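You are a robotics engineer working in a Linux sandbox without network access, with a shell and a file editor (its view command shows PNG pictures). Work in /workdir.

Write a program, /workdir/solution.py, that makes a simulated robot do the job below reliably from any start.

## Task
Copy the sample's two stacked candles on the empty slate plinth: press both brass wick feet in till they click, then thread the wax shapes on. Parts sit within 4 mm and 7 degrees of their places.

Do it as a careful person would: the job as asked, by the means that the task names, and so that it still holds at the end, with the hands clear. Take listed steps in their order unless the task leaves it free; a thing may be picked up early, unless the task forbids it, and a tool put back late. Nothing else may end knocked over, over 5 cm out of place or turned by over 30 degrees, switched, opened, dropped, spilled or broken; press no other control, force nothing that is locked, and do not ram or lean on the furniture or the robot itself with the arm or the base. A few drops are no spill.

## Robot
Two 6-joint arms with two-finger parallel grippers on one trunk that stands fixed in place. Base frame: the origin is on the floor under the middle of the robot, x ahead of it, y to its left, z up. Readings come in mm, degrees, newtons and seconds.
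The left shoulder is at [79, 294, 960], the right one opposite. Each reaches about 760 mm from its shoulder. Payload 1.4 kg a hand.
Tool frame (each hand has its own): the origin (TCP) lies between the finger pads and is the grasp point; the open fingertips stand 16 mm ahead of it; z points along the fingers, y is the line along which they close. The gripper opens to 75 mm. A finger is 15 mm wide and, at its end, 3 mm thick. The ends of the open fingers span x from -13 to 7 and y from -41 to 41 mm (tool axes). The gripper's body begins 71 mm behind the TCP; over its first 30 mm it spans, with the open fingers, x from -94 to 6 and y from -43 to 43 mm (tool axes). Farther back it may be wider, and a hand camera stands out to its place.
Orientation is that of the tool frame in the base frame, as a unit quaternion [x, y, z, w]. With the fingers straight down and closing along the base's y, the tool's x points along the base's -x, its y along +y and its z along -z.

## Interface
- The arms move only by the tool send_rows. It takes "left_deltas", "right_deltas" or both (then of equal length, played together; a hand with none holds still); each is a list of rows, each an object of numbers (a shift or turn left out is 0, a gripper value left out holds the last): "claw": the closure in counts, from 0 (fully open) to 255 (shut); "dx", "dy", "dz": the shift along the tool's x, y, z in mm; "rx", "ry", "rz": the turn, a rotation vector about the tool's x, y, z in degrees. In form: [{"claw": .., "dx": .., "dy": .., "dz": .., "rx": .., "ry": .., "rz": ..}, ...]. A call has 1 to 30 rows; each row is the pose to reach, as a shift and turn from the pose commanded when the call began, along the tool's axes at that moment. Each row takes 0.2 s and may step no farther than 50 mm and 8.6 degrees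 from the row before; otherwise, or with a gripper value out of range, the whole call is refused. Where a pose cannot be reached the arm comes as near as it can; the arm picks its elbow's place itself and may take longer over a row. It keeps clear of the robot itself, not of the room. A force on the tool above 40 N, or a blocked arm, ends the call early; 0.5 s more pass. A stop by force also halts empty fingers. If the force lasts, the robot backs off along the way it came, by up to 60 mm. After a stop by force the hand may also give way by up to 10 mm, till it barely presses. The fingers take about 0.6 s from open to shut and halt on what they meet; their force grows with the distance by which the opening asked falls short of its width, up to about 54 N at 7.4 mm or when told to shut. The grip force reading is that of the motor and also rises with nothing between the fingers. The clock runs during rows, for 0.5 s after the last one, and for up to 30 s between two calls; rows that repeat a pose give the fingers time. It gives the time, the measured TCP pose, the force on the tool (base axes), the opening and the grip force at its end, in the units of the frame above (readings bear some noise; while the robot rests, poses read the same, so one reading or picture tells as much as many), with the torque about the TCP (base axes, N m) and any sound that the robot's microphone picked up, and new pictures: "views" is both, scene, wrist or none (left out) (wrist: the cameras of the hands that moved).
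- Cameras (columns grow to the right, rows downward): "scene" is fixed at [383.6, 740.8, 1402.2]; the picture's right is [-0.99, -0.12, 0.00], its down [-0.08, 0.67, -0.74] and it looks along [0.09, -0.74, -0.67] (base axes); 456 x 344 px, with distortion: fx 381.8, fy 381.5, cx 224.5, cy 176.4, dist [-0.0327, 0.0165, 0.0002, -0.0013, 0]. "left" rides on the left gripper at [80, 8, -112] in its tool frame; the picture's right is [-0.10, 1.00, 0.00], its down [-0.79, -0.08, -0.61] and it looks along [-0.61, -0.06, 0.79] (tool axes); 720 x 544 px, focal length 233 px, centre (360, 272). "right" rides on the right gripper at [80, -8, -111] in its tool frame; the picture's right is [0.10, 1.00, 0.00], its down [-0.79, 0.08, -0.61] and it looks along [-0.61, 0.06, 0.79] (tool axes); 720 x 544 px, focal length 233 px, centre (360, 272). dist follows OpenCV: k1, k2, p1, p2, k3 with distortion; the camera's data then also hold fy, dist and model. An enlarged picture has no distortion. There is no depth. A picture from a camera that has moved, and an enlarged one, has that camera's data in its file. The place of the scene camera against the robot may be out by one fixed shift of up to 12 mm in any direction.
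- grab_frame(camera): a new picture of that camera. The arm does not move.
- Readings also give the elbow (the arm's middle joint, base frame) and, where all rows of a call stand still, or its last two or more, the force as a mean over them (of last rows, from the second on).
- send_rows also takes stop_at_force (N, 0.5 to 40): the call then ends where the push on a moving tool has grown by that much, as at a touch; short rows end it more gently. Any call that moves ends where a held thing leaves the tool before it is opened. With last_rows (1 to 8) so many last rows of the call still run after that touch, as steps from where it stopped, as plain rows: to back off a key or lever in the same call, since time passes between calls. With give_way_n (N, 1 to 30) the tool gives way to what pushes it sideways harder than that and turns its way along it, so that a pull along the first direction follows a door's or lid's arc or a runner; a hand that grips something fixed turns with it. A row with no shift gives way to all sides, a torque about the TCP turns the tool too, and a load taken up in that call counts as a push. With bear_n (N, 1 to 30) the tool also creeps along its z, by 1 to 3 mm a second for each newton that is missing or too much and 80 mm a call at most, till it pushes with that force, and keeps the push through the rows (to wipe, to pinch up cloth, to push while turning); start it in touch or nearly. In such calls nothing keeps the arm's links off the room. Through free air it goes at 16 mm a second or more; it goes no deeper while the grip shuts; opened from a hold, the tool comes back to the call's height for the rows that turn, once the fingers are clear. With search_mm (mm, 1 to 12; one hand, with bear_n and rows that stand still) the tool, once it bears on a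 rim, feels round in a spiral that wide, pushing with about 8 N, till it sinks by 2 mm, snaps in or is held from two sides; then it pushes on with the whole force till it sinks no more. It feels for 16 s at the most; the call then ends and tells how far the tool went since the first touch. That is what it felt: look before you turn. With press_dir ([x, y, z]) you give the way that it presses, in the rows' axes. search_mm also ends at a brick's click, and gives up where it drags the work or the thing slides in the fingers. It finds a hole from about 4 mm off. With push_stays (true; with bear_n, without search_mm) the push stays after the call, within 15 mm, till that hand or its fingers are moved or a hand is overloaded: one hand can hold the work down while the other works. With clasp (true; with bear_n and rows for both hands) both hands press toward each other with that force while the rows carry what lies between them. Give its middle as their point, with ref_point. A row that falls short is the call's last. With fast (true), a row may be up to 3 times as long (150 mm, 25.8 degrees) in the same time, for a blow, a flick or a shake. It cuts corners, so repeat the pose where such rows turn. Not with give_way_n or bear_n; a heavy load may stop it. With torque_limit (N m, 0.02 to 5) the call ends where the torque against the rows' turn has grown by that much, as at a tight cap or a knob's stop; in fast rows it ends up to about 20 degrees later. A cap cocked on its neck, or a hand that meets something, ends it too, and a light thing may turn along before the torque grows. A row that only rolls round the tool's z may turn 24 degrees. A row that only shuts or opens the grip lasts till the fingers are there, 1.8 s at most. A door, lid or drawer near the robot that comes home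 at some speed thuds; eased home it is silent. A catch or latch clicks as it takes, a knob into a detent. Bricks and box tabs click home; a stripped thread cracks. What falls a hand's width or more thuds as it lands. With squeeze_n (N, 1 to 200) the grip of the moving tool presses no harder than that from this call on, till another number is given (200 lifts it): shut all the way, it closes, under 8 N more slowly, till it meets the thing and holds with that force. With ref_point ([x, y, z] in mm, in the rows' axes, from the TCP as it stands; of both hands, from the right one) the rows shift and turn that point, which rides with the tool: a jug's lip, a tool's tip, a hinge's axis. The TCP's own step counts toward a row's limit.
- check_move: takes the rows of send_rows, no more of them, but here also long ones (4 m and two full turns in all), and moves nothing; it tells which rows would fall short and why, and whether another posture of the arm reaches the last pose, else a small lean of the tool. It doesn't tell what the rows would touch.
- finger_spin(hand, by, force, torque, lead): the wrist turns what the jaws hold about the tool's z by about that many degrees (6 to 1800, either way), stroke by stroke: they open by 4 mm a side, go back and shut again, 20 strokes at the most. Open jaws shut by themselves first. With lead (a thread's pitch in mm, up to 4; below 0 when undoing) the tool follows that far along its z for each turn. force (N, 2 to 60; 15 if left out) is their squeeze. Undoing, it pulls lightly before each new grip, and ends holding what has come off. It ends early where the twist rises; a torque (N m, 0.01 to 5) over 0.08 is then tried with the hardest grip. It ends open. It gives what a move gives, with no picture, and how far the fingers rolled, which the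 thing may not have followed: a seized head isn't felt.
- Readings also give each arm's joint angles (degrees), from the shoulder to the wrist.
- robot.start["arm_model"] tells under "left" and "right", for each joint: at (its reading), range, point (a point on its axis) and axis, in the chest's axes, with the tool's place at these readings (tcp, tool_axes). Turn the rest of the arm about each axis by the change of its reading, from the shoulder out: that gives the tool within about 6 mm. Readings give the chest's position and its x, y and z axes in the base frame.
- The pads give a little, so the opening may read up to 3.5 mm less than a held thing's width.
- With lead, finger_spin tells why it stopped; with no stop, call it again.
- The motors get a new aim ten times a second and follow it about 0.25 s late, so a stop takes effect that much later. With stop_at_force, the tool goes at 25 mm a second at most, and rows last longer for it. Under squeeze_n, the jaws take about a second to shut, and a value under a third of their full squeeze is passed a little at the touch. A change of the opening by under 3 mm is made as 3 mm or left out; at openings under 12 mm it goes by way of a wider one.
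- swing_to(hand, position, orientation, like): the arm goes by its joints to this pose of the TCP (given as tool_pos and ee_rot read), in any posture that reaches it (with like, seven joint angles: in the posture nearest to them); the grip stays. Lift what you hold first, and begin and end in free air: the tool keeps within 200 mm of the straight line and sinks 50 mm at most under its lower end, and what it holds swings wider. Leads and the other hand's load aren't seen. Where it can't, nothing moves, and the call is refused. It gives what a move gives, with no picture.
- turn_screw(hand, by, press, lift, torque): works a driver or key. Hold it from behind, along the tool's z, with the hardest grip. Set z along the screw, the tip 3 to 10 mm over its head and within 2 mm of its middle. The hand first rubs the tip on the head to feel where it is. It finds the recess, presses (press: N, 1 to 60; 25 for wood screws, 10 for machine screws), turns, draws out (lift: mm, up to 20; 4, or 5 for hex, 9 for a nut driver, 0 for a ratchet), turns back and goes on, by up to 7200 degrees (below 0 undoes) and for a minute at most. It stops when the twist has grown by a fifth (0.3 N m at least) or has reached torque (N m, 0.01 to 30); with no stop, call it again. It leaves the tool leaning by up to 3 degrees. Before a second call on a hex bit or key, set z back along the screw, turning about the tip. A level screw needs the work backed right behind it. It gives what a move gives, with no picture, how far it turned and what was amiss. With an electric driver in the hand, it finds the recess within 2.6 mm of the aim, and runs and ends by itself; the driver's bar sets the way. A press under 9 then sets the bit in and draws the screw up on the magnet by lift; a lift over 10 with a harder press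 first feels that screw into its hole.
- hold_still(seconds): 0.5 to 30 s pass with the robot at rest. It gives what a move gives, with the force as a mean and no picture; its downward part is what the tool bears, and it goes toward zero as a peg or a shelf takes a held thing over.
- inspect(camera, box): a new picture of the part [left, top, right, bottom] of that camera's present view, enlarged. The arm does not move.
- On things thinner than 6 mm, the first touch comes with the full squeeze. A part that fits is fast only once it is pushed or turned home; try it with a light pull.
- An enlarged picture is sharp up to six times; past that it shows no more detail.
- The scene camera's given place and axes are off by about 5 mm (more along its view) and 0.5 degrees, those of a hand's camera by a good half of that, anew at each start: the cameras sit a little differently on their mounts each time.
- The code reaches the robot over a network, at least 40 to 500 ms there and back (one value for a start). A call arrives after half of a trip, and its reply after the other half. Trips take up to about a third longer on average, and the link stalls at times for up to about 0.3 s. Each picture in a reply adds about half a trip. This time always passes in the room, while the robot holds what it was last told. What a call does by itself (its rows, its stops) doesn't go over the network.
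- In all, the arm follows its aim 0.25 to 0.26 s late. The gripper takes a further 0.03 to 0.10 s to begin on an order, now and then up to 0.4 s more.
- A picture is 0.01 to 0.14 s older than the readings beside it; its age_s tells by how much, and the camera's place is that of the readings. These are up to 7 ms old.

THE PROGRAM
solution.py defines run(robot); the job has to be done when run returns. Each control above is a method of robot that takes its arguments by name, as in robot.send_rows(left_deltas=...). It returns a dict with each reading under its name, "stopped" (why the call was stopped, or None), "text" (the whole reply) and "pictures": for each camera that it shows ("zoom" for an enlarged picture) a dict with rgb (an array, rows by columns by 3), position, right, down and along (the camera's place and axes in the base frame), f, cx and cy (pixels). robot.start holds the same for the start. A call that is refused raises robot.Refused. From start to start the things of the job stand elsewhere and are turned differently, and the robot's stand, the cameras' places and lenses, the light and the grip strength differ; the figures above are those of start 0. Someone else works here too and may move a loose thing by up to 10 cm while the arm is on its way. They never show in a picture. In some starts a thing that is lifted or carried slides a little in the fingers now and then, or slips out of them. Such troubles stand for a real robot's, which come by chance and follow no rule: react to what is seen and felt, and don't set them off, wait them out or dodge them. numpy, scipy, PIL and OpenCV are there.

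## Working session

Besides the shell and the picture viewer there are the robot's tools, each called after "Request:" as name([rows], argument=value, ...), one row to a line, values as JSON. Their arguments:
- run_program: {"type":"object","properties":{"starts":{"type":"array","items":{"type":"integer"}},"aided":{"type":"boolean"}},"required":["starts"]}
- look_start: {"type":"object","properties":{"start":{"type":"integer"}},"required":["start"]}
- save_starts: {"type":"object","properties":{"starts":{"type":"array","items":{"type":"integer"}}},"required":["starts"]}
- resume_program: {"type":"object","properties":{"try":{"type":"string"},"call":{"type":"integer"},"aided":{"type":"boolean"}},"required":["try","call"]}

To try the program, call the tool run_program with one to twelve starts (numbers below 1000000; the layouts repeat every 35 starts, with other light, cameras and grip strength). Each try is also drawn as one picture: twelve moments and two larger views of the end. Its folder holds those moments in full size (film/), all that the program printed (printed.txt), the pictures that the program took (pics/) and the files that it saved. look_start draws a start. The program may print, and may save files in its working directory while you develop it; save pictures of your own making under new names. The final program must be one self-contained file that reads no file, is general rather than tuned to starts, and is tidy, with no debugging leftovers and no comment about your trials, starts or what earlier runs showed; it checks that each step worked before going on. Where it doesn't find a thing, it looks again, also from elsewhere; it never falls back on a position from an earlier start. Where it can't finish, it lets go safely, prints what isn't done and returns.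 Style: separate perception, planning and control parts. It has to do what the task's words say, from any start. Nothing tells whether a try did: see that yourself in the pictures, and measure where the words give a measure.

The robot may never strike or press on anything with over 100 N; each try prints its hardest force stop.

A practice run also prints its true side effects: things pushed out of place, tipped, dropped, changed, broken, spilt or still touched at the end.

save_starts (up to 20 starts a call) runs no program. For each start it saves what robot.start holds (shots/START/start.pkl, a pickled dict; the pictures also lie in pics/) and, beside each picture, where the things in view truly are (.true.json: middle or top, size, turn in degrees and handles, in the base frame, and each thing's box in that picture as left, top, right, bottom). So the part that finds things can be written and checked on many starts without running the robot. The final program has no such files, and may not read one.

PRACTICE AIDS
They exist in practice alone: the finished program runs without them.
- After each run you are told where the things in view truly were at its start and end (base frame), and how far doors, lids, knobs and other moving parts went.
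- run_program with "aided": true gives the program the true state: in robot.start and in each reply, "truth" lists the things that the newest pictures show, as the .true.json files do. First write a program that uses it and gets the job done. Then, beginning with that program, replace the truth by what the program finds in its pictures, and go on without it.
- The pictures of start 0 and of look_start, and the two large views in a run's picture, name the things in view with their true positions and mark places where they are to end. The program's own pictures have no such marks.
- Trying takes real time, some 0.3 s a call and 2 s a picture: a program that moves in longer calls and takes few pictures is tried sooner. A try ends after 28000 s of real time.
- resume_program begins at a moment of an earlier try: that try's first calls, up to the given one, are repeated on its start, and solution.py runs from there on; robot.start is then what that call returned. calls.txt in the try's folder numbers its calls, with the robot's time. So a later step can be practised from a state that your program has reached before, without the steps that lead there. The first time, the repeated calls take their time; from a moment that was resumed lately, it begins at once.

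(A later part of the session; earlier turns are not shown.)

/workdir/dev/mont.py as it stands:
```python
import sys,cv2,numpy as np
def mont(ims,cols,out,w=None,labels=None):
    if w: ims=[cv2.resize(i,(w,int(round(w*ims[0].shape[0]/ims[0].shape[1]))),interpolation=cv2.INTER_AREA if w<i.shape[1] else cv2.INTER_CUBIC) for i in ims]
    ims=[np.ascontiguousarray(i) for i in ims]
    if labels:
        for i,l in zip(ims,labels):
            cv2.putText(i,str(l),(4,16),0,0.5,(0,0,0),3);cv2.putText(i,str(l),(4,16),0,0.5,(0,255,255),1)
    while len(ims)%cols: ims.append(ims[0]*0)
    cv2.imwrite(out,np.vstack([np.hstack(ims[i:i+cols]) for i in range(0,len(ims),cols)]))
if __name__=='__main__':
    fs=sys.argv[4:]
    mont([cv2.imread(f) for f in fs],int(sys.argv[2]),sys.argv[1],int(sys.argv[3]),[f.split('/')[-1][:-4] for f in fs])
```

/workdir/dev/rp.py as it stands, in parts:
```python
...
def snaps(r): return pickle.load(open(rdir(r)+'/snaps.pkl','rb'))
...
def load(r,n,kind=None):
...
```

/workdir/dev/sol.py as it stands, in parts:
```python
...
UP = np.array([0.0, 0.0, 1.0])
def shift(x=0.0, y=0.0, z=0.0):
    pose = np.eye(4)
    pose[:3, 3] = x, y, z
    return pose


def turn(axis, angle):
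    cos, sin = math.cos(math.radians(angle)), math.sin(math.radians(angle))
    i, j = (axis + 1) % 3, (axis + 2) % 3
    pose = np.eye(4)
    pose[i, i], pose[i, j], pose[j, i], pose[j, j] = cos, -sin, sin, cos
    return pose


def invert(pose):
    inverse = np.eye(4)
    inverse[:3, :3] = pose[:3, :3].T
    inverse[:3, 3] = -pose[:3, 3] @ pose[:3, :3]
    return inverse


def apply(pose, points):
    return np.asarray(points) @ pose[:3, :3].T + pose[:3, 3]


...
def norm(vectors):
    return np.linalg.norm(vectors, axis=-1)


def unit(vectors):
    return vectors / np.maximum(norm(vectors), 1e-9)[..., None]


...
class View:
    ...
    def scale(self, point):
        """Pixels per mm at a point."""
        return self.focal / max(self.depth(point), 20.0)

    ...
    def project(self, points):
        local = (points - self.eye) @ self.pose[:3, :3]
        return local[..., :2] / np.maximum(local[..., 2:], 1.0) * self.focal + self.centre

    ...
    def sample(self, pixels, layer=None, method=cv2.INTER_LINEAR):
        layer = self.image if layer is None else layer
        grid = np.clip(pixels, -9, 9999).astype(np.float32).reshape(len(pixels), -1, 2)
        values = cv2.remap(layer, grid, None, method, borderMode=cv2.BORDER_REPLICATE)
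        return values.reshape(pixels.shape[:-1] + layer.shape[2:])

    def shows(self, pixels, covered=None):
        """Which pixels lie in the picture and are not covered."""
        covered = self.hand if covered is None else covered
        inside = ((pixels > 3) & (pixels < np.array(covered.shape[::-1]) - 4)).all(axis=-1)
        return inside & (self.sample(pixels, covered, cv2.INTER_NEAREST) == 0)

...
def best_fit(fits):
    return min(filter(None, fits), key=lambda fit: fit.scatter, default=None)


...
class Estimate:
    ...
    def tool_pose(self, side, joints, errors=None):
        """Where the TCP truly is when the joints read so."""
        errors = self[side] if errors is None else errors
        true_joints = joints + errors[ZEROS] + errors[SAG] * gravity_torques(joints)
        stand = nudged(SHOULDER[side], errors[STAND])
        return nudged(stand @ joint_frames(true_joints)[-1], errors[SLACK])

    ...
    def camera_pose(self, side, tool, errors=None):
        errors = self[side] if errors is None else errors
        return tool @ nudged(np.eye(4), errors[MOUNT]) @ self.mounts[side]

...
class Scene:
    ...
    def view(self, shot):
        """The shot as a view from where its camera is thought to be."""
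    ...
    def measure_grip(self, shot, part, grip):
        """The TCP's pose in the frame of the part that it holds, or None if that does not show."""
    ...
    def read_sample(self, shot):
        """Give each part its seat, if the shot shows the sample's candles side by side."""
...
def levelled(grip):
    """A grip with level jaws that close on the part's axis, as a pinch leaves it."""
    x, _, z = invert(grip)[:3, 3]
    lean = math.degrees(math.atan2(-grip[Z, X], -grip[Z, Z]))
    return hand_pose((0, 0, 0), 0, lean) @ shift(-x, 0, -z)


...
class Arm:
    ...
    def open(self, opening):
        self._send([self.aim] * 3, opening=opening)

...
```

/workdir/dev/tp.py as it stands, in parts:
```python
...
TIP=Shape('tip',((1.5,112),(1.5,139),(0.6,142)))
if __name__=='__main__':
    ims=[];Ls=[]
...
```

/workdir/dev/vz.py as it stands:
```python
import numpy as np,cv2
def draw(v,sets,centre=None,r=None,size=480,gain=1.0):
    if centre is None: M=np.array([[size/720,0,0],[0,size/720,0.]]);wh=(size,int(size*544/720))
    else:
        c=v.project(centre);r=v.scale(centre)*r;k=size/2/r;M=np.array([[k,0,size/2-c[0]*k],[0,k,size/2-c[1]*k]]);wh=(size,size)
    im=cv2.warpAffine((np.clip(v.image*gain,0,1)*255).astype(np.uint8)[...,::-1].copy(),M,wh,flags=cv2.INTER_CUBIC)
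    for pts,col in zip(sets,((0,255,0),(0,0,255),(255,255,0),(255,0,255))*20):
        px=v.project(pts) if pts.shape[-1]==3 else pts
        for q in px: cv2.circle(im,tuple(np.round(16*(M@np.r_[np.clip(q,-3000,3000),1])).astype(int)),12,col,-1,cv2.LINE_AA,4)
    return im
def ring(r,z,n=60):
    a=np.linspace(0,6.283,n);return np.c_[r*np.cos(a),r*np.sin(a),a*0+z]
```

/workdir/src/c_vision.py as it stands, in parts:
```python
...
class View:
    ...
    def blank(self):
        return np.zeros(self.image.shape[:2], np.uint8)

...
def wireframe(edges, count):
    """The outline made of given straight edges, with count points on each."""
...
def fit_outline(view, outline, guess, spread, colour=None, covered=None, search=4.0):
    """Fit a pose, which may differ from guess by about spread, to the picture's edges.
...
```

View /workdir/a.png

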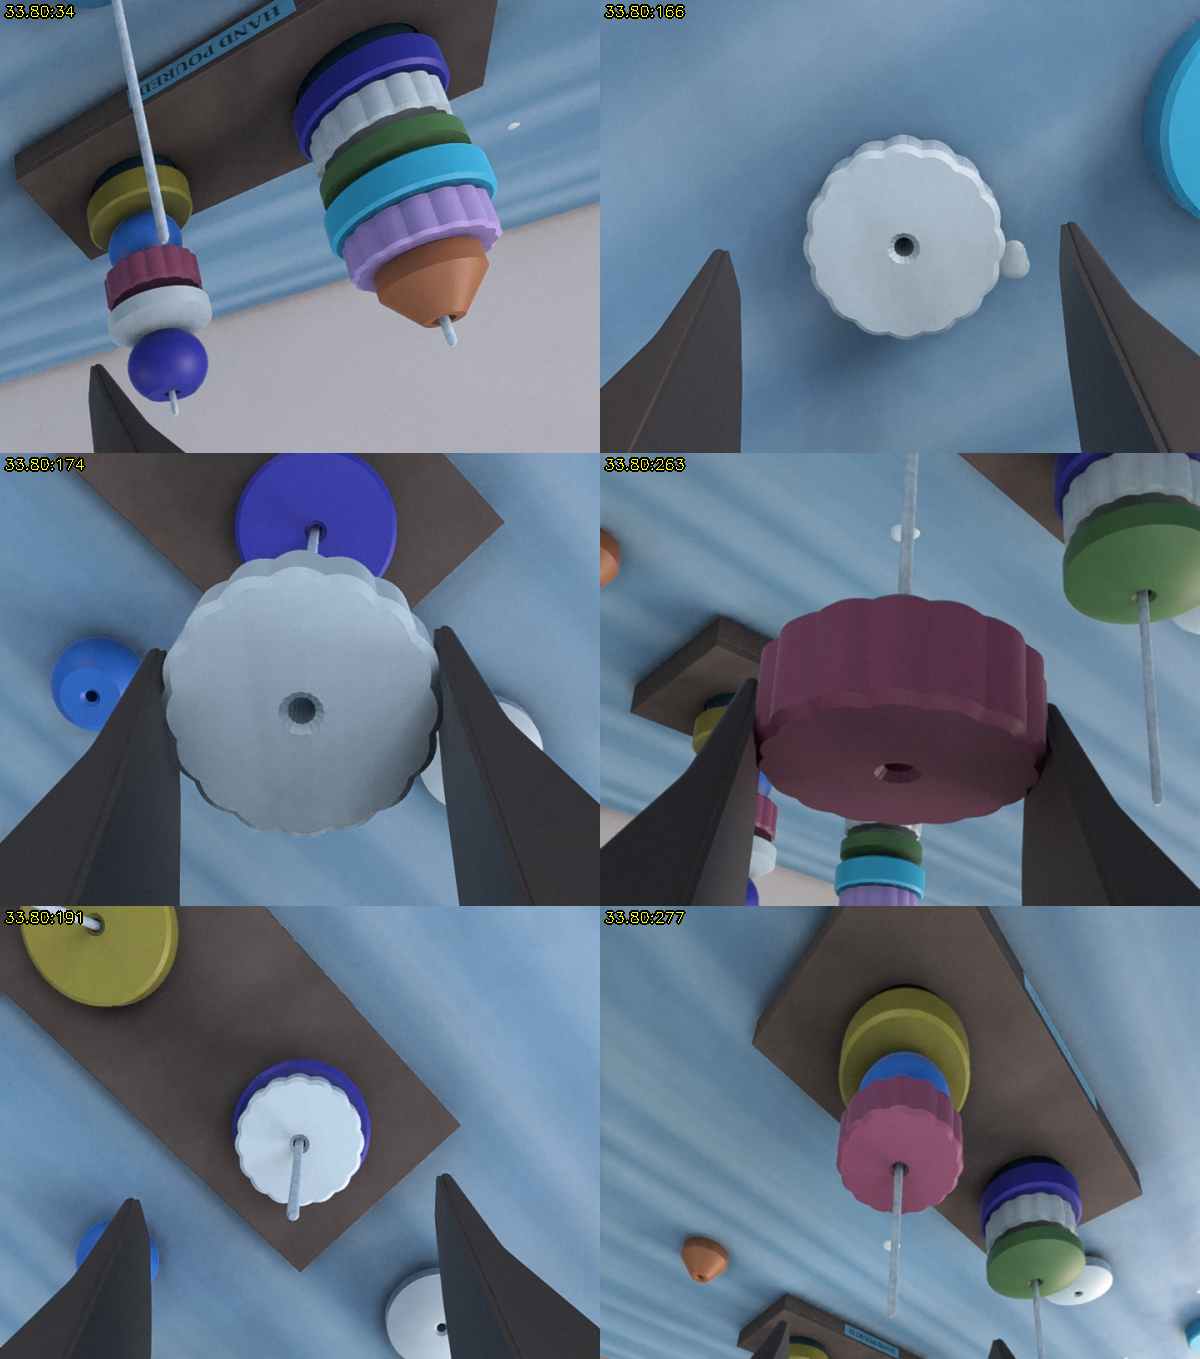

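```bash
cd /workdir && cat > dev/f1.py <<'EOF'
from rp import *
np.set_printoptions(precision=1,suppress=True,linewidth=200)
A=np.radians(np.arange(0,360,1.0))
def energy(view,pose,prof,mask=None):
    r,z=np.array(prof).T
    def at(d): return apply(pose,np.stack([np.outer(np.cos(A+d),r),np.outer(np.sin(A+d),r),np.outer(A*0+1,z)],-1))
    a,b=(view.project(at(d)) for d in np.radians((-1.2,1.2)))
    e=norm(view.sample(a)-view.sample(b))
    return (e*view.shows(a)).mean(axis=1)
def phase(view,pose,top=True,N=16):
    eye=apply(invert(pose),view.eye)
    out=np.c_[np.cos(A),np.sin(A),0*A]
    facing=(unit(eye-23*out-9*UP)*out).sum(axis=1)
    es=energy(view,pose,[(22.2,z) for z in np.linspace(3,12,10)])
    et=energy(view,pose,[(r,17) for r in np.linspace(19.5,25,16)])
    def c(e,w):
        m=gaussian_filter1d(e,12,mode='wrap');x=(e-m)/(m+0.004)
        return (x*w*np.exp(1j*N*A)).mean()
    cs=c(es,np.clip(2*facing-0.6,0,1));ct=c(et,1.0)
    return cs,ct
def wrap(a): return (a+11.25)%22.5-11.25
def yaw(p): return math.degrees(math.atan2(p[1,0],p[0,0]))
def show(tag,cs,ct,y0):
    f=lambda c: f'{wrap(np.degrees(np.angle(c))/16+y0+11.25):5.1f} ({abs(c):.2f})'
    print(tag,'side',f(cs),'top',f(ct),'both',f(cs+ct))
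if __name__=='__main__':
 for r in sys.argv[1:]:
  for (n,kind),d in snaps(r).items():
    if kind=='grip' and d['args'][0] in (5,6,7):
        sc,sh,(p,g)=load(r,n,kind);v=sc.view(sh);m=sc.measure_grip(sh,p,g)
        T=[t for t in sh.truth if t['name'].replace(' wax','')==p.name]
        if m is None or not T: continue
        tool=sc.estimate.tool_pose(sh.side,sh.joints);v.pose=sc.estimate.camera_pose(sh.side,np.eye(4))
        cs,ct=phase(v,invert(m))
        if os.environ.get('N'): print([round(abs(sum(phase(v,invert(m),N=N))),2) for N in range(10,22)])
        show(f'{r} {n} {p.name[:6]} lean {math.degrees(math.asin(levelled(m)[0,2])):3.0f} w {sh.opening}',cs,ct,yaw(tool@invert(m))-T[0]['yaw'])
    if kind=='read':
        sc,sh,_=load(r,n,kind);v=sc.view(sh)
        if not sc.read_sample(sh): continue
        for p in sc.wax[3:6]:
            pose=sc.sample.pose@shift(*p.seat);cs,ct=phase(v,pose);show(f'{r} SAMPLE {p.name[:6]} sc {v.scale(pose[:3,3]):.1f}',cs,ct,0)
EOF
cd dev; N=1 python3 f1.py 33.80; (OMP_NUM_THREADS=1 python3 f1.py 33.79 33.78 33.77 > o1.txt & OMP_NUM_THREADS=1 python3 f1.py 33.76 33.75 33.74 > o2.txt; wait); cat o1.txt o2.txt
```

```text
33.80 SAMPLE cream  sc 2.7 side  -2.8 (0.02) top  -2.2 (0.16) both  -2.3 (0.18)
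33.80 SAMPLE pink r sc 2.9 side  -2.4 (0.02) top  -5.6 (0.07) both  -4.9 (0.08)
33.80 SAMPLE purple sc 2.2 side  -1.1 (0.03) top   8.5 (0.03) both   4.6 (0.01)
[np.float64(0.07), np.float64(0.0), np.float64(0.04), np.float64(0.04), np.float64(0.02), np.float64(0.02), np.float64(0.05), np.float64(0.04), np.float64(0.02), np.float64(0.06), np.float64(0.05), np.float64(0.04)]
33.80 174 cream  lean -18 w 46.4 side  -8.5 (0.00) top   1.7 (0.05) both   1.7 (0.05)
[np.float64(0.06), np.float64(0.03), np.float64(0.02), np.float64(0.01), np.float64(0.05), np.float64(0.02), np.float64(0.04), np.float64(0.05), np.float64(0.03), np.float64(0.05), np.float64(0.03), np.float64(0.04)]
33.80 178 cream  lean -17 w 46.4 side  -9.7 (0.00) top  -0.7 (0.04) both  -0.7 (0.04)
[np.float64(0.06), np.float64(0.03), np.float64(0.01), np.float64(0.01), np.float64(0.03), np.float64(0.07), np.float64(0.03), np.float64(0.02), np.float64(0.1), np.float64(0.03), np.float64(0.05), np.float64(0.05)]
33.80 263 purple lean  30 w 45.2 side  -0.6 (0.02) top  -3.3 (0.01) both  -1.5 (0.03)
[np.float64(0.06), np.float64(0.03), np.float64(0.04), np.float64(0.01), np.float64(0.02), np.float64(0.07), np.float64(0.03), np.float64(0.05), np.float64(0.11), np.float64(0.07), np.float64(0.06), np.float64(0.04)]
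33.80 267 purple lean  30 w 45.2 side   0.2 (0.02) top   1.4 (0.01) both   0.8 (0.03)
[np.float64(0.02), np.float64(0.03), np.float64(0.02), np.float64(0.04), np.float64(0.05), np.float64(0.04), np.float64(0.08), np.float64(0.03), np.float64(0.08), np.float64(0.03), np.float64(0.03), np.float64(0.02)]
33.80 347 pink r lean  15 w 46.1 side  -1.5 (0.03) top  -1.1 (0.05) both  -1.2 (0.08)
[np.float64(0.03), np.float64(0.04), np.float64(0.01), np.float64(0.04), np.float64(0.04), np.float64(0.04), np.float64(0.07), np.float64(0.03), np.float64(0.07), np.float64(0.03), np.float64(0.03), np.float64(0.01)]
33.80 351 pink r lean  15 w 46.1 side  -1.3 (0.03) top  -1.1 (0.05) both  -1.2 (0.07)
33.79 SAMPLE cream  sc 2.8 side  -3.9 (0.06) top  -7.4 (0.05) both  -5.4 (0.09)
33.79 SAMPLE pink r sc 2.8 side  -3.6 (0.05) top   0.5 (0.05) both  -1.6 (0.09)
33.79 SAMPLE purple sc 2.8 side  -1.1 (0.06) top  -9.9 (0.03) both  -3.2 (0.04)
33.79 172 cream  lean -16 w 45.1 side   4.5 (0.00) top  -2.5 (0.07) both  -2.5 (0.07)
33.79 176 cream  lean -16 w 45.1 side   3.5 (0.00) top  -3.0 (0.05) both  -3.0 (0.05)
33.79 270 purple lean  16 w 46.2 side  -1.4 (0.02) top   2.7 (0.06) both   1.6 (0.07)
33.79 274 purple lean  16 w 46.2 side  -1.7 (0.02) top   2.1 (0.05) both   1.0 (0.06)
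33.79 357 pink r lean  15 w 45.1 side  -2.5 (0.02) top  -0.0 (0.06) both  -0.6 (0.07)
33.79 361 pink r lean  15 w 45.1 side  -1.8 (0.03) top  -0.7 (0.05) both  -1.1 (0.07)
33.78 SAMPLE cream  sc 2.8 side  -4.8 (0.05) top  -8.2 (0.06) both  -6.7 (0.10)
33.78 SAMPLE pink r sc 2.8 side  -3.8 (0.04) top  -1.5 (0.06) both  -2.4 (0.10)
33.78 SAMPLE purple sc 2.8 side  -1.9 (0.06) top  10.6 (0.03) both  -3.1 (0.03)
33.78 183 cream  lean -17 w 46.2 side  -1.7 (0.00) top   1.6 (0.03) both   1.6 (0.03)
33.78 187 cream  lean -17 w 46.2 side  -2.6 (0.00) top   1.4 (0.07) both   1.4 (0.07)
33.78 293 purple lean  15 w 46.2 side   1.3 (0.01) top  -0.9 (0.03) both  -0.4 (0.04)
33.78 297 purple lean  15 w 46.2 side   0.5 (0.01) top   0.3 (0.03) both   0.4 (0.05)
33.78 383 pink r lean  15 w 46.2 side   2.4 (0.04) top   2.7 (0.10) both   2.6 (0.14)
33.78 387 pink r lean  15 w 46.2 side   2.3 (0.04) top   2.2 (0.10) both   2.3 (0.14)
33.77 SAMPLE cream  sc 2.8 side  -1.6 (0.03) top -10.4 (0.02) both  -3.8 (0.02)
33.77 SAMPLE pink r sc 2.8 side  -2.3 (0.03) top  -3.3 (0.01) both  -2.5 (0.04)
33.77 SAMPLE purple sc 2.7 side  -1.0 (0.04) top   2.0 (0.01) both  -0.3 (0.05)
33.77 182 cream  lean -19 w 46.1 side   7.9 (0.00) top   0.6 (0.06) both   0.6 (0.06)
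33.77 186 cream  lean -20 w 46.1 side  10.8 (0.00) top   0.6 (0.08) both   0.6 (0.08)
33.77 274 purple lean  14 w 46.1 side   1.2 (0.01) top   0.3 (0.07) both   0.4 (0.09)
33.77 278 purple lean  14 w 46.1 side   1.0 (0.02) top   0.8 (0.07) both   0.9 (0.09)
33.77 371 pink r lean -18 w 46.4 side  -5.9 (0.00) top   0.3 (0.05) both   0.3 (0.05)
33.77 375 pink r lean -19 w 46.4 side  -3.9 (0.00) top   1.0 (0.06) both   1.0 (0.06)
33.76 SAMPLE cream  sc 2.4 side  -1.4 (0.03) top  -2.1 (0.17) both  -2.0 (0.20)
33.76 SAMPLE pink r sc 2.6 side  -1.9 (0.03) top  -6.7 (0.04) both  -4.7 (0.06)
33.76 SAMPLE purple sc 3.0 side  -0.5 (0.04) top   6.6 (0.02) both   1.3 (0.04)
33.76 180 cream  lean  45 w 46.4 side  -1.9 (0.05) top   4.6 (0.04) both   0.9 (0.06)
33.76 184 cream  lean  45 w 46.4 side  -1.8 (0.05) top   6.2 (0.05) both   2.5 (0.04)
33.76 272 purple lean  14 w 45.2 side   1.2 (0.02) top  -4.9 (0.06) both  -3.7 (0.06)
33.76 276 purple lean  14 w 45.2 side   0.9 (0.02) top  -4.9 (0.02) both  -2.0 (0.03)
33.76 374 pink r lean  30 w 45.6 side  -0.5 (0.05) top  -4.6 (0.02) both  -1.5 (0.06)
33.76 378 pink r lean  30 w 45.6 side  -1.4 (0.05) top  -3.8 (0.02) both  -2.0 (0.06)
33.75 SAMPLE cream  sc 2.7 side  -2.7 (0.03) top  10.9 (0.07) both -10.2 (0.05)
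33.75 SAMPLE pink r sc 2.7 side  -2.4 (0.04) top  -1.7 (0.03) both  -2.1 (0.07)
33.75 SAMPLE purple sc 2.3 side   0.2 (0.02) top  -2.1 (0.09) both  -1.7 (0.11)
33.75 177 cream  lean -16 w 46.4 side  -2.3 (0.00) top   1.1 (0.05) both   1.1 (0.05)
33.75 181 cream  lean -16 w 46.4 side  -1.8 (0.00) top   0.8 (0.04) both   0.8 (0.04)
33.75 264 purple lean  30 w 46.2 side  -0.1 (0.03) top  -2.7 (0.01) both  -0.9 (0.04)
33.75 268 purple lean  30 w 46.2 side  -0.3 (0.03) top  -5.3 (0.01) both  -1.6 (0.03)
33.75 356 pink r lean -18 w 45.2 side  -1.0 (0.00) top   0.8 (0.04) both   0.8 (0.04)
33.75 360 pink r lean -19 w 45.2 side  -1.1 (0.00) top  -0.5 (0.06) both  -0.5 (0.06)
33.74 SAMPLE cream  sc 2.5 side  -1.6 (0.02) top  -3.2 (0.16) both  -3.0 (0.18)
33.74 SAMPLE pink r sc 2.6 side  -1.8 (0.02) top  -8.6 (0.06) both  -7.4 (0.06)
33.74 SAMPLE purple sc 3.0 side  -0.9 (0.04) top   7.4 (0.02) both   0.6 (0.03)
33.74 183 cream  lean  45 w 45.9 side   1.7 (0.03) top   9.6 (0.02) both   3.7 (0.02)
33.74 187 cream  lean  45 w 45.9 side   1.5 (0.04) top  11.0 (0.01) both   2.2 (0.03)
33.74 275 purple lean  30 w 45.6 side  -0.5 (0.04) top  -3.2 (0.02) both  -1.3 (0.05)
33.74 279 purple lean  30 w 45.6 side  -0.9 (0.03) top  -2.8 (0.01) both  -1.2 (0.04)
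33.74 365 pink r lean  45 w 45.9 side   1.6 (0.04) top  -8.5 (0.01) both   1.0 (0.03)
33.74 369 pink r lean  45 w 45.9 side   2.4 (0.04) top   1.6 (0.01) both   2.3 (0.05)
```

```bash
cd /workdir/dev && cat > f2.py <<'EOF'
from f1 import *
def lobed(z,r0,ph,n=16*8):
    a=np.linspace(0,math.tau,n,endpoint=False);r=r0-1.3*(1-abs(np.cos(8*a)));a=a+np.radians(ph)
    return np.c_[r*np.cos(a),r*np.sin(a),0*a+z]
ims=[];L=[]
for a in sys.argv[1:]:
    r,n=a.split(':');n=int(n);sc,sh,args=load(r,n);v=sc.view(sh)
    if args:
        p,g=args;m=sc.measure_grip(sh,p,g);T=[t for t in sh.truth if t['name'].replace(' wax','')==p.name]
        tool=sc.estimate.tool_pose(sh.side,sh.joints);v.pose=sc.estimate.camera_pose(sh.side,np.eye(4))
        ps=[invert(m)@turn(Z,T[0]['yaw']-yaw(tool@invert(m)))]
    else:
        sc.read_sample(sh);ps=[sc.sample.pose@shift(*p.seat) for p in sc.wax[3:6]]
    for P in ps:
        ims.append(draw(v,[apply(P,np.vstack([lobed(z,23.4,0)[4::8] for z in (1.5,16.5)]))],apply(P,9*UP),32,400,1.3));L.append(a)
mont(ims,3,'../a.png',labels=L)
EOF
python3 f2.py 33.80:174 33.80:263 33.76:180 33.80:34 33.78:$(grep "read #.*True" ../runs/033_start78/log.txt | awk '{print $1}')
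```

```text
(no output)
```

View /workdir/a.png

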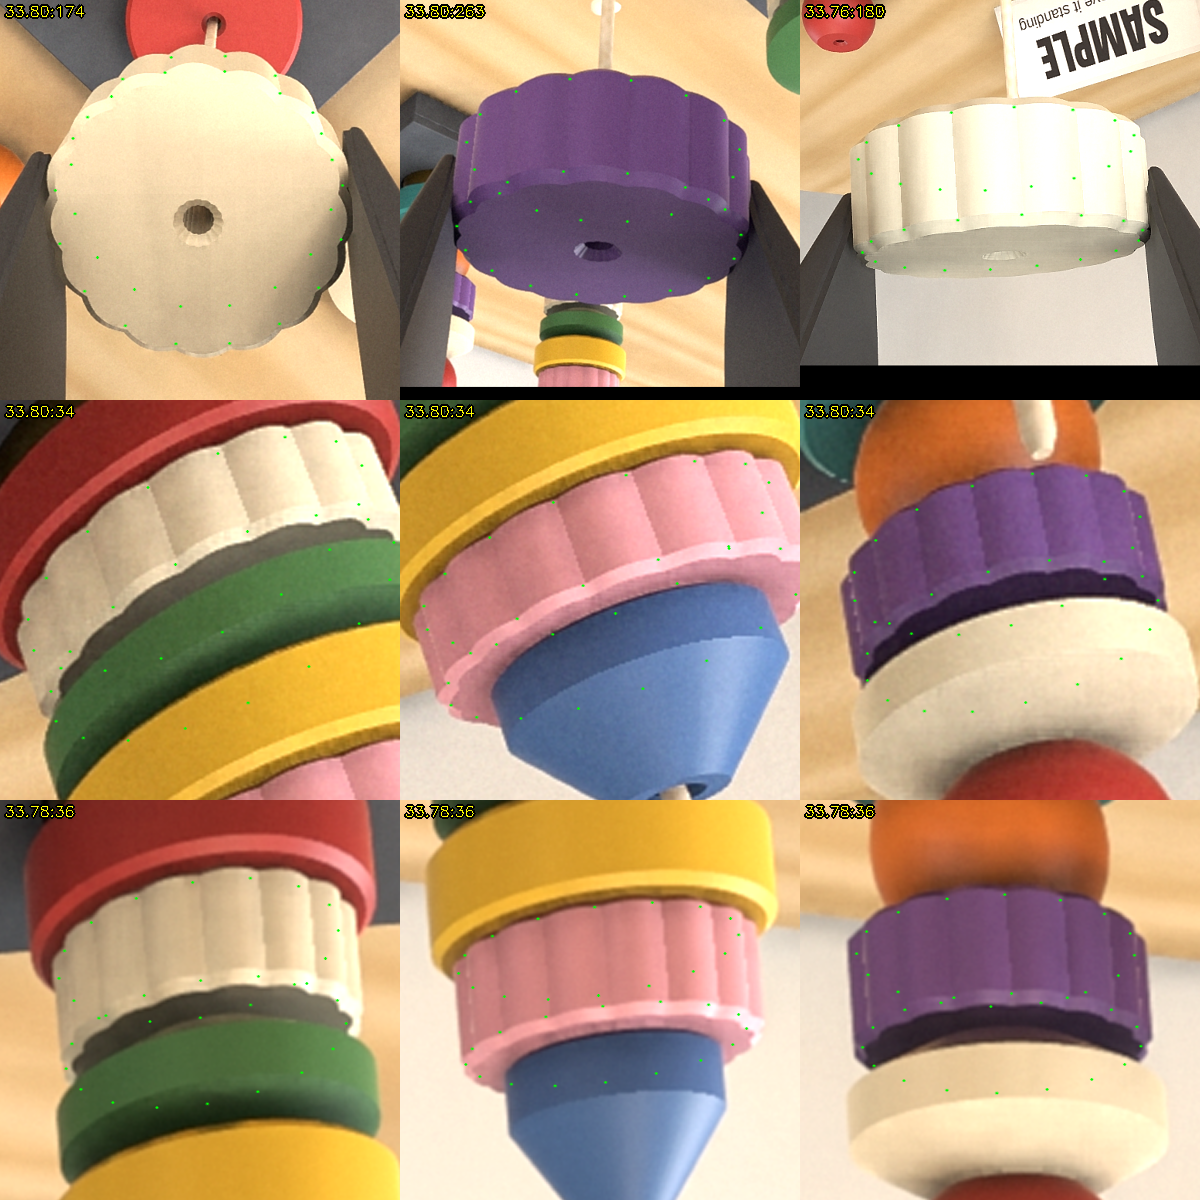

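```bash
cd /workdir/dev && cat > f3.py <<'EOF'
from f1 import *
rows=[]
A2=np.radians(np.arange(0,360,0.3))
for r in sys.argv[1:]:
  seen=set()
  for (n,kind),d in snaps(r).items():
    if kind=='grip' and d['args'][0] in (5,6,7) and d['args'][1][0,2]<-0.1 and d['args'][0] not in seen:
        seen.add(d['args'][0])
        sc,sh,(p,g)=load(r,n,kind);v=sc.view(sh);m=sc.measure_grip(sh,p,g)
        T=[t for t in sh.truth if t['name'].replace(' wax','')==p.name]
        tool=sc.estimate.tool_pose(sh.side,sh.joints);v.pose=sc.estimate.camera_pose(sh.side,np.eye(4))
        P=invert(m)@turn(Z,T[0]['yaw']-yaw(tool@invert(m)))
        R=np.linspace(26,18,80)
        im=v.sample(v.project(apply(P,np.stack([np.outer(R,np.cos(A2)),np.outer(R,np.sin(A2)),np.outer(R*0+1,A2*0+16.5)],-1))))
        im=(np.clip(im*1.15,0,1)*255).astype(np.uint8)[...,::-1].copy();im[:6,::150]=(0,0,255);rows.append(im);print(r,n,p.name,T[0]['tilt'])
cv2.imwrite('../a.png',np.vstack(rows))
EOF
python3 f3.py 33.80 33.79 33.78 33.77 33.75 33.72
```

```text
33.80 174 cream rosette 0
33.79 172 cream rosette 0
33.78 183 cream rosette 1
33.77 182 cream rosette 1
33.77 371 pink rosette 0
33.75 177 cream rosette 1
33.75 356 pink rosette 1
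33.72 180 cream rosette 0
```

View /workdir/a.png

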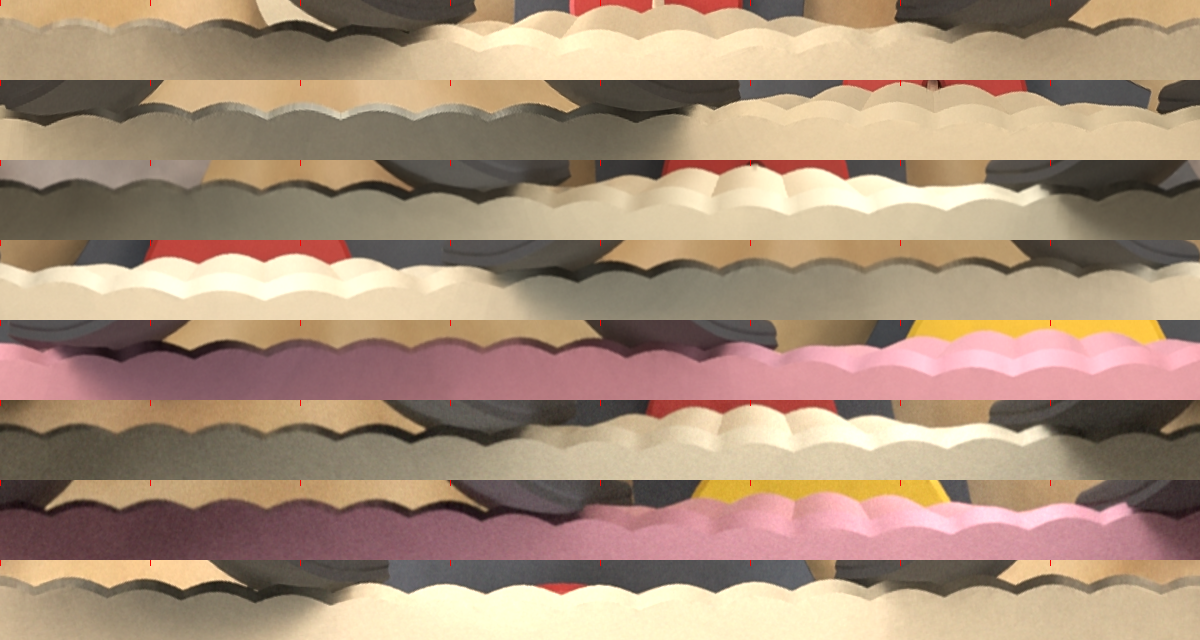

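```bash
cd /workdir/dev && cat > f4.py <<'EOF'
from rp import *
import re
out=[]
for d in sorted(glob.glob(sys.argv[1])):
    S=pickle.load(open(d+'/snaps.pkl','rb'));lg=open(d+'/log.txt').read()
    for i,name in ((5,'cream'),(6,'pink'),(7,'purple')):
        g=[n for (n,k),s in S.items() if k=='grip' and s['args'][0]==i]
        if not g: continue
        ys=[(n,t['yaw']) for (n,k),s in S.items() if n>=g[-1] for t in s['truth'] or [] if t['name']==name+' wax rosette']
        pl=[t['yaw'] for (n,k),s in S.items() for t in s['truth'] or [] if 'plinth' in t['name']][-1]
        lo=[l for l in lg.split('\n') if 'let go' in l and int(l.split()[0])>g[-1]]
        if len(ys)<3 or not lo: continue
        h=float(lo[0].strip(']').split()[-1]);w=lambda a:(a+180)%360-180
        lean=math.degrees(math.asin(S[g[-1],'grip']['args'][1][0,2]))
        out.append((round(h),round(lean),w(ys[2][1]-ys[0][1]),w(ys[-1][1]-ys[2][1]),(ys[-1][1]-pl+11.25)%22.5-11.25,d[-2:]+name[:2]))
print('(drop, lean, turn at release, turn later, final off)')
print(' '.join(f'({a},{b},{c:.0f},{e:.0f},{f:.0f},{n})' for a,b,c,e,f,n in sorted(out)))
EOF
python3 f4.py '/workdir/runs/03[23]_*'
```

```text
(drop, lean, turn at release, turn later, final off)
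(-2,30,0,0,7,76pi) (0,-15,0,0,-8,54pu) (0,15,1,0,0,78pi) (0,30,0,0,2,80pu) (0,30,0,0,10,75pu) (0,45,-1,0,-2,73pi) (0,45,0,0,-8,65pu) (0,45,0,0,2,65pi) (1,-28,0,0,0,59cr) (1,-27,0,0,4,54cr) (1,-17,0,0,-10,60cr) (1,-17,0,0,-7,62cr) (1,-17,1,0,-6,54pi) (1,-15,0,0,6,67cr) (1,30,0,0,2,58pu) (1,30,0,0,3,74pu) (1,31,-1,0,-3,60pu) (1,31,0,0,-2,71pi) (1,45,-1,0,-6,73pu) (1,45,0,0,1,74pi) (1,45,0,0,5,66pi) (2,-33,0,0,-2,70cr) (2,-27,0,0,-6,72cr) (2,-19,0,0,-8,61cr) (2,-19,0,0,7,64cr) (2,-18,-1,0,-4,75pi) (2,-18,0,0,0,63cr) (2,-17,1,0,4,78cr) (2,-16,-1,0,-4,75cr) (2,-2,1,0,-2,61pi) (2,0,0,0,6,67pi) (2,15,0,0,6,79pi) (2,30,0,0,-6,70pu) (2,30,0,0,-3,59pu) (2,30,0,0,2,64pu) (2,30,0,0,10,67pu) (2,31,0,0,4,61pu) (2,45,0,0,-1,71pu) (3,-18,0,0,-4,77pi) (3,-18,0,0,2,80cr) (3,-16,0,0,-7,68cr) (3,-2,2,0,10,60pi) (3,14,0,0,-8,58pi) (3,15,0,0,-4,62pi) (3,15,1,0,-9,64pi) (3,15,1,0,1,80pi) (3,30,0,0,-8,68pu) (4,-16,0,0,-1,79cr) (4,15,0,0,1,70pi) (4,30,0,0,4,62pu) (4,46,0,0,-6,71cr) (5,-16,-1,0,9,58cr) (5,14,1,0,-8,63pi) (5,14,6,0,-0,77pu) (5,15,0,0,-8,68pi) (5,15,0,0,-2,72pi) (6,-19,0,0,4,77cr) (6,15,0,0,8,59pi) (6,15,1,0,-0,69pi) (6,54,0,-1,8,66pu) (7,15,0,0,2,78pu) (7,45,0,0,11,76cr) (8,14,0,0,8,76pu) (8,15,0,0,-0,72pu) (8,16,0,0,-5,79pu) (9,16,0,0,9,69pu) (9,45,0,0,-2,74cr) (9,45,0,0,2,69cr) (10,44,0,0,2,66cr) (10,45,-1,0,8,63pu) (10,45,0,0,3,65cr) (13,45,1,0,2,73cr)
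```

```bash
cd /workdir/dev && sed -n '/^def best_fit/,/^def /p' ../src/c_vision.py; cat > f5.py <<'EOF'
from f1 import *
import time
DEPTH=float(os.environ.get('D',1.1));BEV=float(os.environ.get('B',1.5))
def flute_edges(eye):
    a=np.linspace(0,math.tau,64,endpoint=False);out=np.c_[np.cos(a),np.sin(a),0*a]
    dent=DEPTH*(1-abs(np.cos(8*a)))[:,None]
    _,low,high,top=(out*(r-dent)+UP*z for r,z in ((21.9,0),(23.4,BEV),(23.4,18-BEV),(23.4-BEV,18)))
    facing=(unit(eye-low)*out).sum(axis=1)>0.25
    low,high,top=(np.stack([c,np.roll(c,1,axis=0)],axis=1) for c in (low,high,top))
    cr=np.stack([low[:,0],high[:,0]],1)[2::4][facing[2::4]]
    cr=np.vstack([np.stack([cr[:,0]+(cr[:,1]-cr[:,0])*s for s in (k/4,k/4+.25)],1) for k in range(4)])
    return np.vstack([low[facing],high[facing],top,cr])
def fit_flutes(view,pose,sp=np.array([1,1,1,1,1,4.])):
    fits=[]
    for ph in np.arange(0,22.5,22.5/6):
        g=pose@turn(Z,ph)
        fits.append(fit_outline(view,wireframe(flute_edges(apply(invert(g),view.eye)),2),g,sp,search=0.5))
    return sorted(filter(None,fits),key=lambda f:f.scatter)
if __name__=='__main__':
 E=[];ims=[];L=[]
 for r in sys.argv[1:]:
  for (n,kind),d in snaps(r).items():
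    if kind=='grip' and d['args'][0] in (5,6,7):
        sc,sh,(p,g)=load(r,n,kind);v=sc.view(sh);m=sc.measure_grip(sh,p,g)
        T=[t for t in sh.truth if t['name'].replace(' wax','')==p.name]
        if m is None or not T: continue
        tool=sc.estimate.tool_pose(sh.side,sh.joints);v.pose=sc.estimate.camera_pose(sh.side,np.eye(4));v.hand=v.blank()
        t0=time.time();F=fit_flutes(v,invert(m));e=[wrap(yaw(tool@f.pose)-T[0]['yaw']) for f in F];E.append(e[0])
        print(f'{r} {n} {p.name[:6]} lean {math.degrees(math.asin(levelled(m)[0,2])):3.0f}',' '.join(f'{x:5.1f}({f.scatter:.2f})' for x,f in zip(e,F)),f'{F[0].support:.2f} {time.time()-t0:.1f}s')
        if len(ims)<6 and len(E)%2: ims.append(draw(v,[apply(F[0].pose,flute_edges(apply(invert(F[0].pose),v.eye))[:,0]),F[0].pixels],apply(F[0].pose,9*UP),32,400,1.3));L.append(f'{r}:{n}')
 print(np.mean(E),np.std(E),np.abs(E).max());mont(ims,3,'../a.png',labels=L)
EOF
python3 f5.py 33.80 33.76 33.74
```

```text
def best_fit(fits):
    return min(filter(None, fits), key=lambda fit: fit.scatter, default=None)


def both_fingers(points, opening):
33.80 174 cream  lean -18   0.3(1.18)   0.2(1.21)   0.2(1.24)   0.7(1.38)  -1.7(1.89)   9.7(2.94) 0.77 0.0s
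33.80 178 cream  lean -17   0.4(0.98)   0.4(1.02)   0.2(1.03)   0.5(1.10)   2.4(2.07)  -6.2(2.68) 0.94 0.0s
33.80 263 purple lean  30  -0.2(1.13)  -0.2(1.13)  -0.2(1.13)  -0.2(1.15)   0.4(1.40)  -3.5(2.35) 0.85 0.1s
33.80 267 purple lean  30  -0.0(0.99)   0.0(1.00)   0.0(1.01)  -0.0(1.03)   0.3(1.24)  -2.3(2.01) 0.88 0.1s
33.80 347 pink r lean  15   0.3(0.40)   0.4(0.49)   0.4(0.50)   0.4(0.50)   6.0(2.85)  -7.8(3.03) 0.99 0.1s
33.80 351 pink r lean  15   0.5(0.39)   0.5(0.47)   0.5(0.48)   0.5(0.48)   8.6(2.97)  -7.3(3.01) 1.00 0.1s
33.76 180 cream  lean  45  -0.4(0.60)  -0.4(0.61)  -0.3(0.61)  -0.1(0.64)  -4.3(1.77) -10.1(2.34) 0.98 0.1s
33.76 184 cream  lean  45  -0.1(0.56)  -0.2(0.56)  -0.1(0.57)   0.1(0.62)  -4.5(1.85)  10.0(2.26) 0.99 0.1s
33.76 272 purple lean  14   0.2(0.79)   0.2(0.81)   0.2(0.81)   0.1(0.83)   1.5(1.68)  -5.0(2.60) 0.90 0.1s
33.76 276 purple lean  14   0.2(0.70)   0.3(0.70)   0.2(0.70)   0.2(0.72)   1.5(1.63)  -4.6(2.56) 0.92 0.1s
33.76 374 pink r lean  30   0.2(0.74)   0.1(0.75)   0.1(0.76)   0.1(0.76)   5.6(2.31)  -5.7(2.36) 0.93 0.1s
33.76 378 pink r lean  30  -0.6(0.65)  -0.6(0.65)  -0.6(0.66)  -1.3(1.14)   3.2(2.05)  -7.9(2.61) 0.96 0.1s
33.74 183 cream  lean  45   0.4(0.90)   0.4(0.91)   0.2(0.91)   0.1(1.01)   1.8(1.46)  -4.8(2.15) 0.92 0.1s
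33.74 187 cream  lean  45   1.2(0.90)   1.0(0.92)   1.2(0.92)   0.9(0.98)  -0.7(1.59)   3.6(1.76) 0.92 0.1s
33.74 275 purple lean  30   0.8(0.68)   0.9(0.70)   0.9(0.70)   0.8(0.71)   0.4(1.39)   3.2(2.18) 0.94 0.1s
33.74 279 purple lean  30   0.9(0.62)   1.0(0.65)   1.0(0.65)   0.9(0.65)   0.2(1.54)   3.4(2.13) 0.95 0.1s
33.74 365 pink r lean  45   0.6(0.98)   0.7(0.99)   0.4(1.00)   0.5(1.02)   3.5(1.81)  -2.7(1.85) 0.90 0.1s
33.74 369 pink r lean  45   1.2(0.96)   1.3(0.98)   1.1(0.98)   1.0(1.01)   3.6(1.62)  -1.9(1.77) 0.90 0.1s
0.3304036580505547 0.4869162725810327 1.2248928023021506
```

View /workdir/a.png

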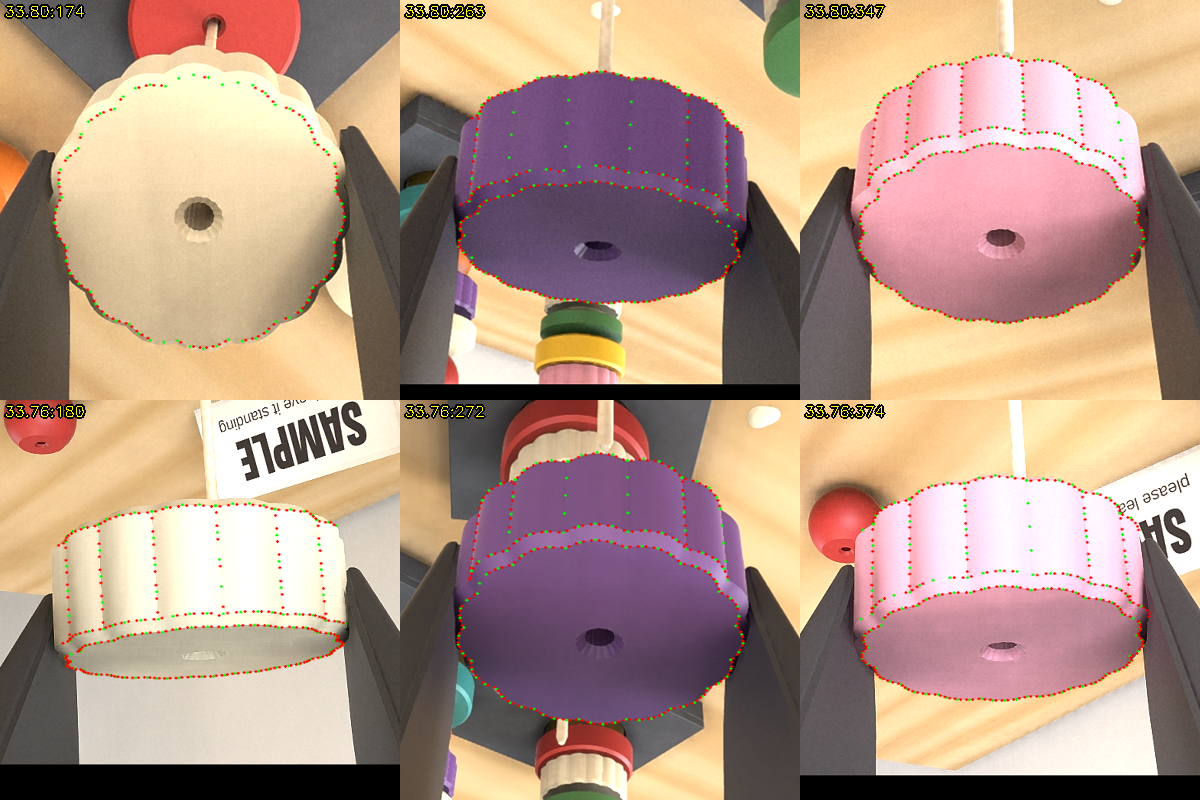

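```bash
cd /workdir/dev && cat > f6.py <<'EOF'
from f5 import *
import f5
def near_edges(eye):
    e=flute_edges(eye);out=unit(e[:,0]*(1,1,0));return e[(unit(eye-e[:,0])*out).sum(axis=1)>-0.1]
R={}
for d in sorted(glob.glob(sys.argv[1])):
  r=d.split('/')[-1].replace('_start','.')
  for (n,kind),_ in snaps(r).items():
    if kind=='read':
        sc,sh,_=load(r,n,kind);v=sc.view(sh)
        if not sc.read_sample(sh): continue
        s=r
        for p in sc.wax[3:6]:
            pose=sc.sample.pose@shift(*p.seat);fits=[]
            for ph in np.arange(0,22.5,22.5/6):
                g=pose@turn(Z,ph);fits.append(fit_outline(v,wireframe(near_edges(apply(invert(g),v.eye)),2),g,np.array([1.5,1.5,1.5,.5,.5,4]),search=1.5))
            f=best_fit(fits)
            if not f: continue
            e=wrap(yaw(f.pose)-yaw(pose));R.setdefault(p.name,[]).append(e);s+=f'  {e:5.1f} ({f.support:.2f})'
        print(s,f'{v.scale(pose[:3,3]):.1f}')
for k,e in R.items(): print(k,np.median(e),np.mean(e),np.std(e))
EOF
python3 f6.py '/workdir/runs/03[123]_*'; grep -A22 "==  purple" ../runs/033_start77/log.txt | cut -c1-150 | tail -14
```

```text
031.46    0.1 (0.89)    0.3 (0.89)    0.3 (0.90) 2.3
031.47    0.2 (0.89)    0.0 (0.89)    0.0 (0.81) 2.8
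031.48    0.2 (0.92)    0.3 (0.91)    0.1 (0.87) 2.6
031.49   -0.2 (0.94)   -0.0 (0.94)   -0.2 (0.80) 2.8
031.50    0.2 (0.91)    0.2 (0.95)    0.2 (0.93) 3.0
031.51    0.1 (0.93)    0.2 (0.96)    0.1 (0.93) 2.2
031.52    0.1 (0.89)    0.1 (0.94)    0.1 (0.87) 2.2
031.53    0.1 (0.87)    0.1 (0.95)   -0.1 (0.87) 2.1
031.54    0.2 (0.89)    0.1 (0.95)   -0.0 (0.90) 3.0
031.55    0.3 (0.87)   -0.3 (0.97)   -0.2 (0.86) 3.0
031.56   -0.1 (0.86)   -0.0 (0.94)   -0.1 (0.89) 2.9
031.57    0.1 (0.94)    0.2 (0.97)    0.2 (0.82) 2.7
032.54    0.3 (0.90)    0.3 (0.96)   -0.2 (0.80) 2.3
032.58    0.3 (0.92)    0.1 (0.99)   -0.2 (0.78) 3.0
032.59    0.1 (0.90)    0.0 (0.93)    0.1 (0.81) 2.1
032.60    0.1 (0.83)    0.2 (0.86)   -0.1 (0.86) 2.2
032.61    0.0 (0.92)   -0.2 (0.98)   -0.0 (0.92) 2.9
032.62    0.1 (0.88)    0.0 (0.94)   -0.0 (0.86) 2.1
032.63    0.1 (0.92)    0.1 (0.95)   -0.1 (0.79) 2.8
032.64    0.1 (0.93)    0.4 (0.97)    0.0 (0.93) 2.9
032.65   -0.0 (0.85)    0.2 (0.93)   -0.1 (0.93) 2.9
032.66    0.1 (0.91)    0.2 (0.94)   -0.2 (0.91) 2.9
032.67    0.2 (0.93)   -0.1 (0.92)   -0.1 (0.79) 2.8
032.68    0.1 (0.90)    0.2 (0.94)   -0.0 (0.89) 2.3
033.69    0.0 (0.94)   -0.1 (0.95)    0.2 (0.86) 2.7
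033.70    0.2 (0.92)    0.1 (0.92)    0.1 (0.70) 2.8
033.71    0.1 (0.89)   -0.0 (0.96)    0.1 (0.93) 3.0
033.72    0.1 (0.90)    0.0 (0.95)   -0.0 (0.87) 2.2
033.73   -0.1 (0.89)   -0.2 (0.96)   -0.1 (0.83) 2.9
033.74    0.3 (0.88)    0.2 (0.94)    0.2 (0.91) 3.0
033.75   -0.0 (0.93)   -0.0 (0.94)   -0.3 (0.74) 2.3
033.76    0.1 (0.90)    0.1 (0.94)    0.2 (0.91) 3.0
033.77    0.2 (0.95)    0.1 (0.94)    0.0 (0.86) 2.7
033.78    0.3 (0.93)    0.2 (0.94)   -0.1 (0.79) 2.8
033.79   -0.0 (0.94)   -0.2 (0.99)   -0.2 (0.83) 2.8
033.80    0.1 (0.87)    0.1 (0.93)    0.1 (0.90) 2.2
cream rosette 0.11546942055079512 0.115492237741761 0.11731467744400743
pink rosette 0.1051140638474024 0.0784494076532063 0.1486822083364119
purple rosette -0.024072521153627235 0.003731445014408684 0.13850860446768856
 274  549.6   grip #274 w 46.1 was lean 14.7 tcp [-2.1 16.6] y 0.0 roll 0.0 now lean 14.3 tcp [-2.7 17.2] y 0.1 roll 0.2
 275  549.6   look #275 right f524 n=1 P 0.1s
 278  553.0   grip #278 w 46.1 was lean 14.3 tcp [-2.4 17.2] y 0.0 roll 0.0 now lean 14.5 tcp [-2.5 16.9] y 0.0 roll 0.5
 279  553.0   look #279 right f606 n=1 P 0.1s
 282  557.0   settle 3 [0.3 0.2 1. ]
 283  559.1   over [-0.4  0.1 -1.2]
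 284  562.9   let go [-0.4 -0.9  5.4]
 287  566.3   look #287 right f621 n=1 P 0.1s purple rosette:missing>mounted@[398.3 -90.3]
 287  566.3 ==  yellow disc
 287  566.3   plan [637.2  24.5] left h-30 ease 1.00 lean 45.0 tcp [-4.2 17.1] y 0.0 roll 0.0 via None 0.2s
 292  586.9   look #292 left f233 n=4 P 0.1s
 294  593.7   settle 1 [0.6 1.1 4.6]
 296  594.8   look #296 left f813 n=2 0.1s
 298  597.5   settle 2 [0.4 0.6 2.5]
```

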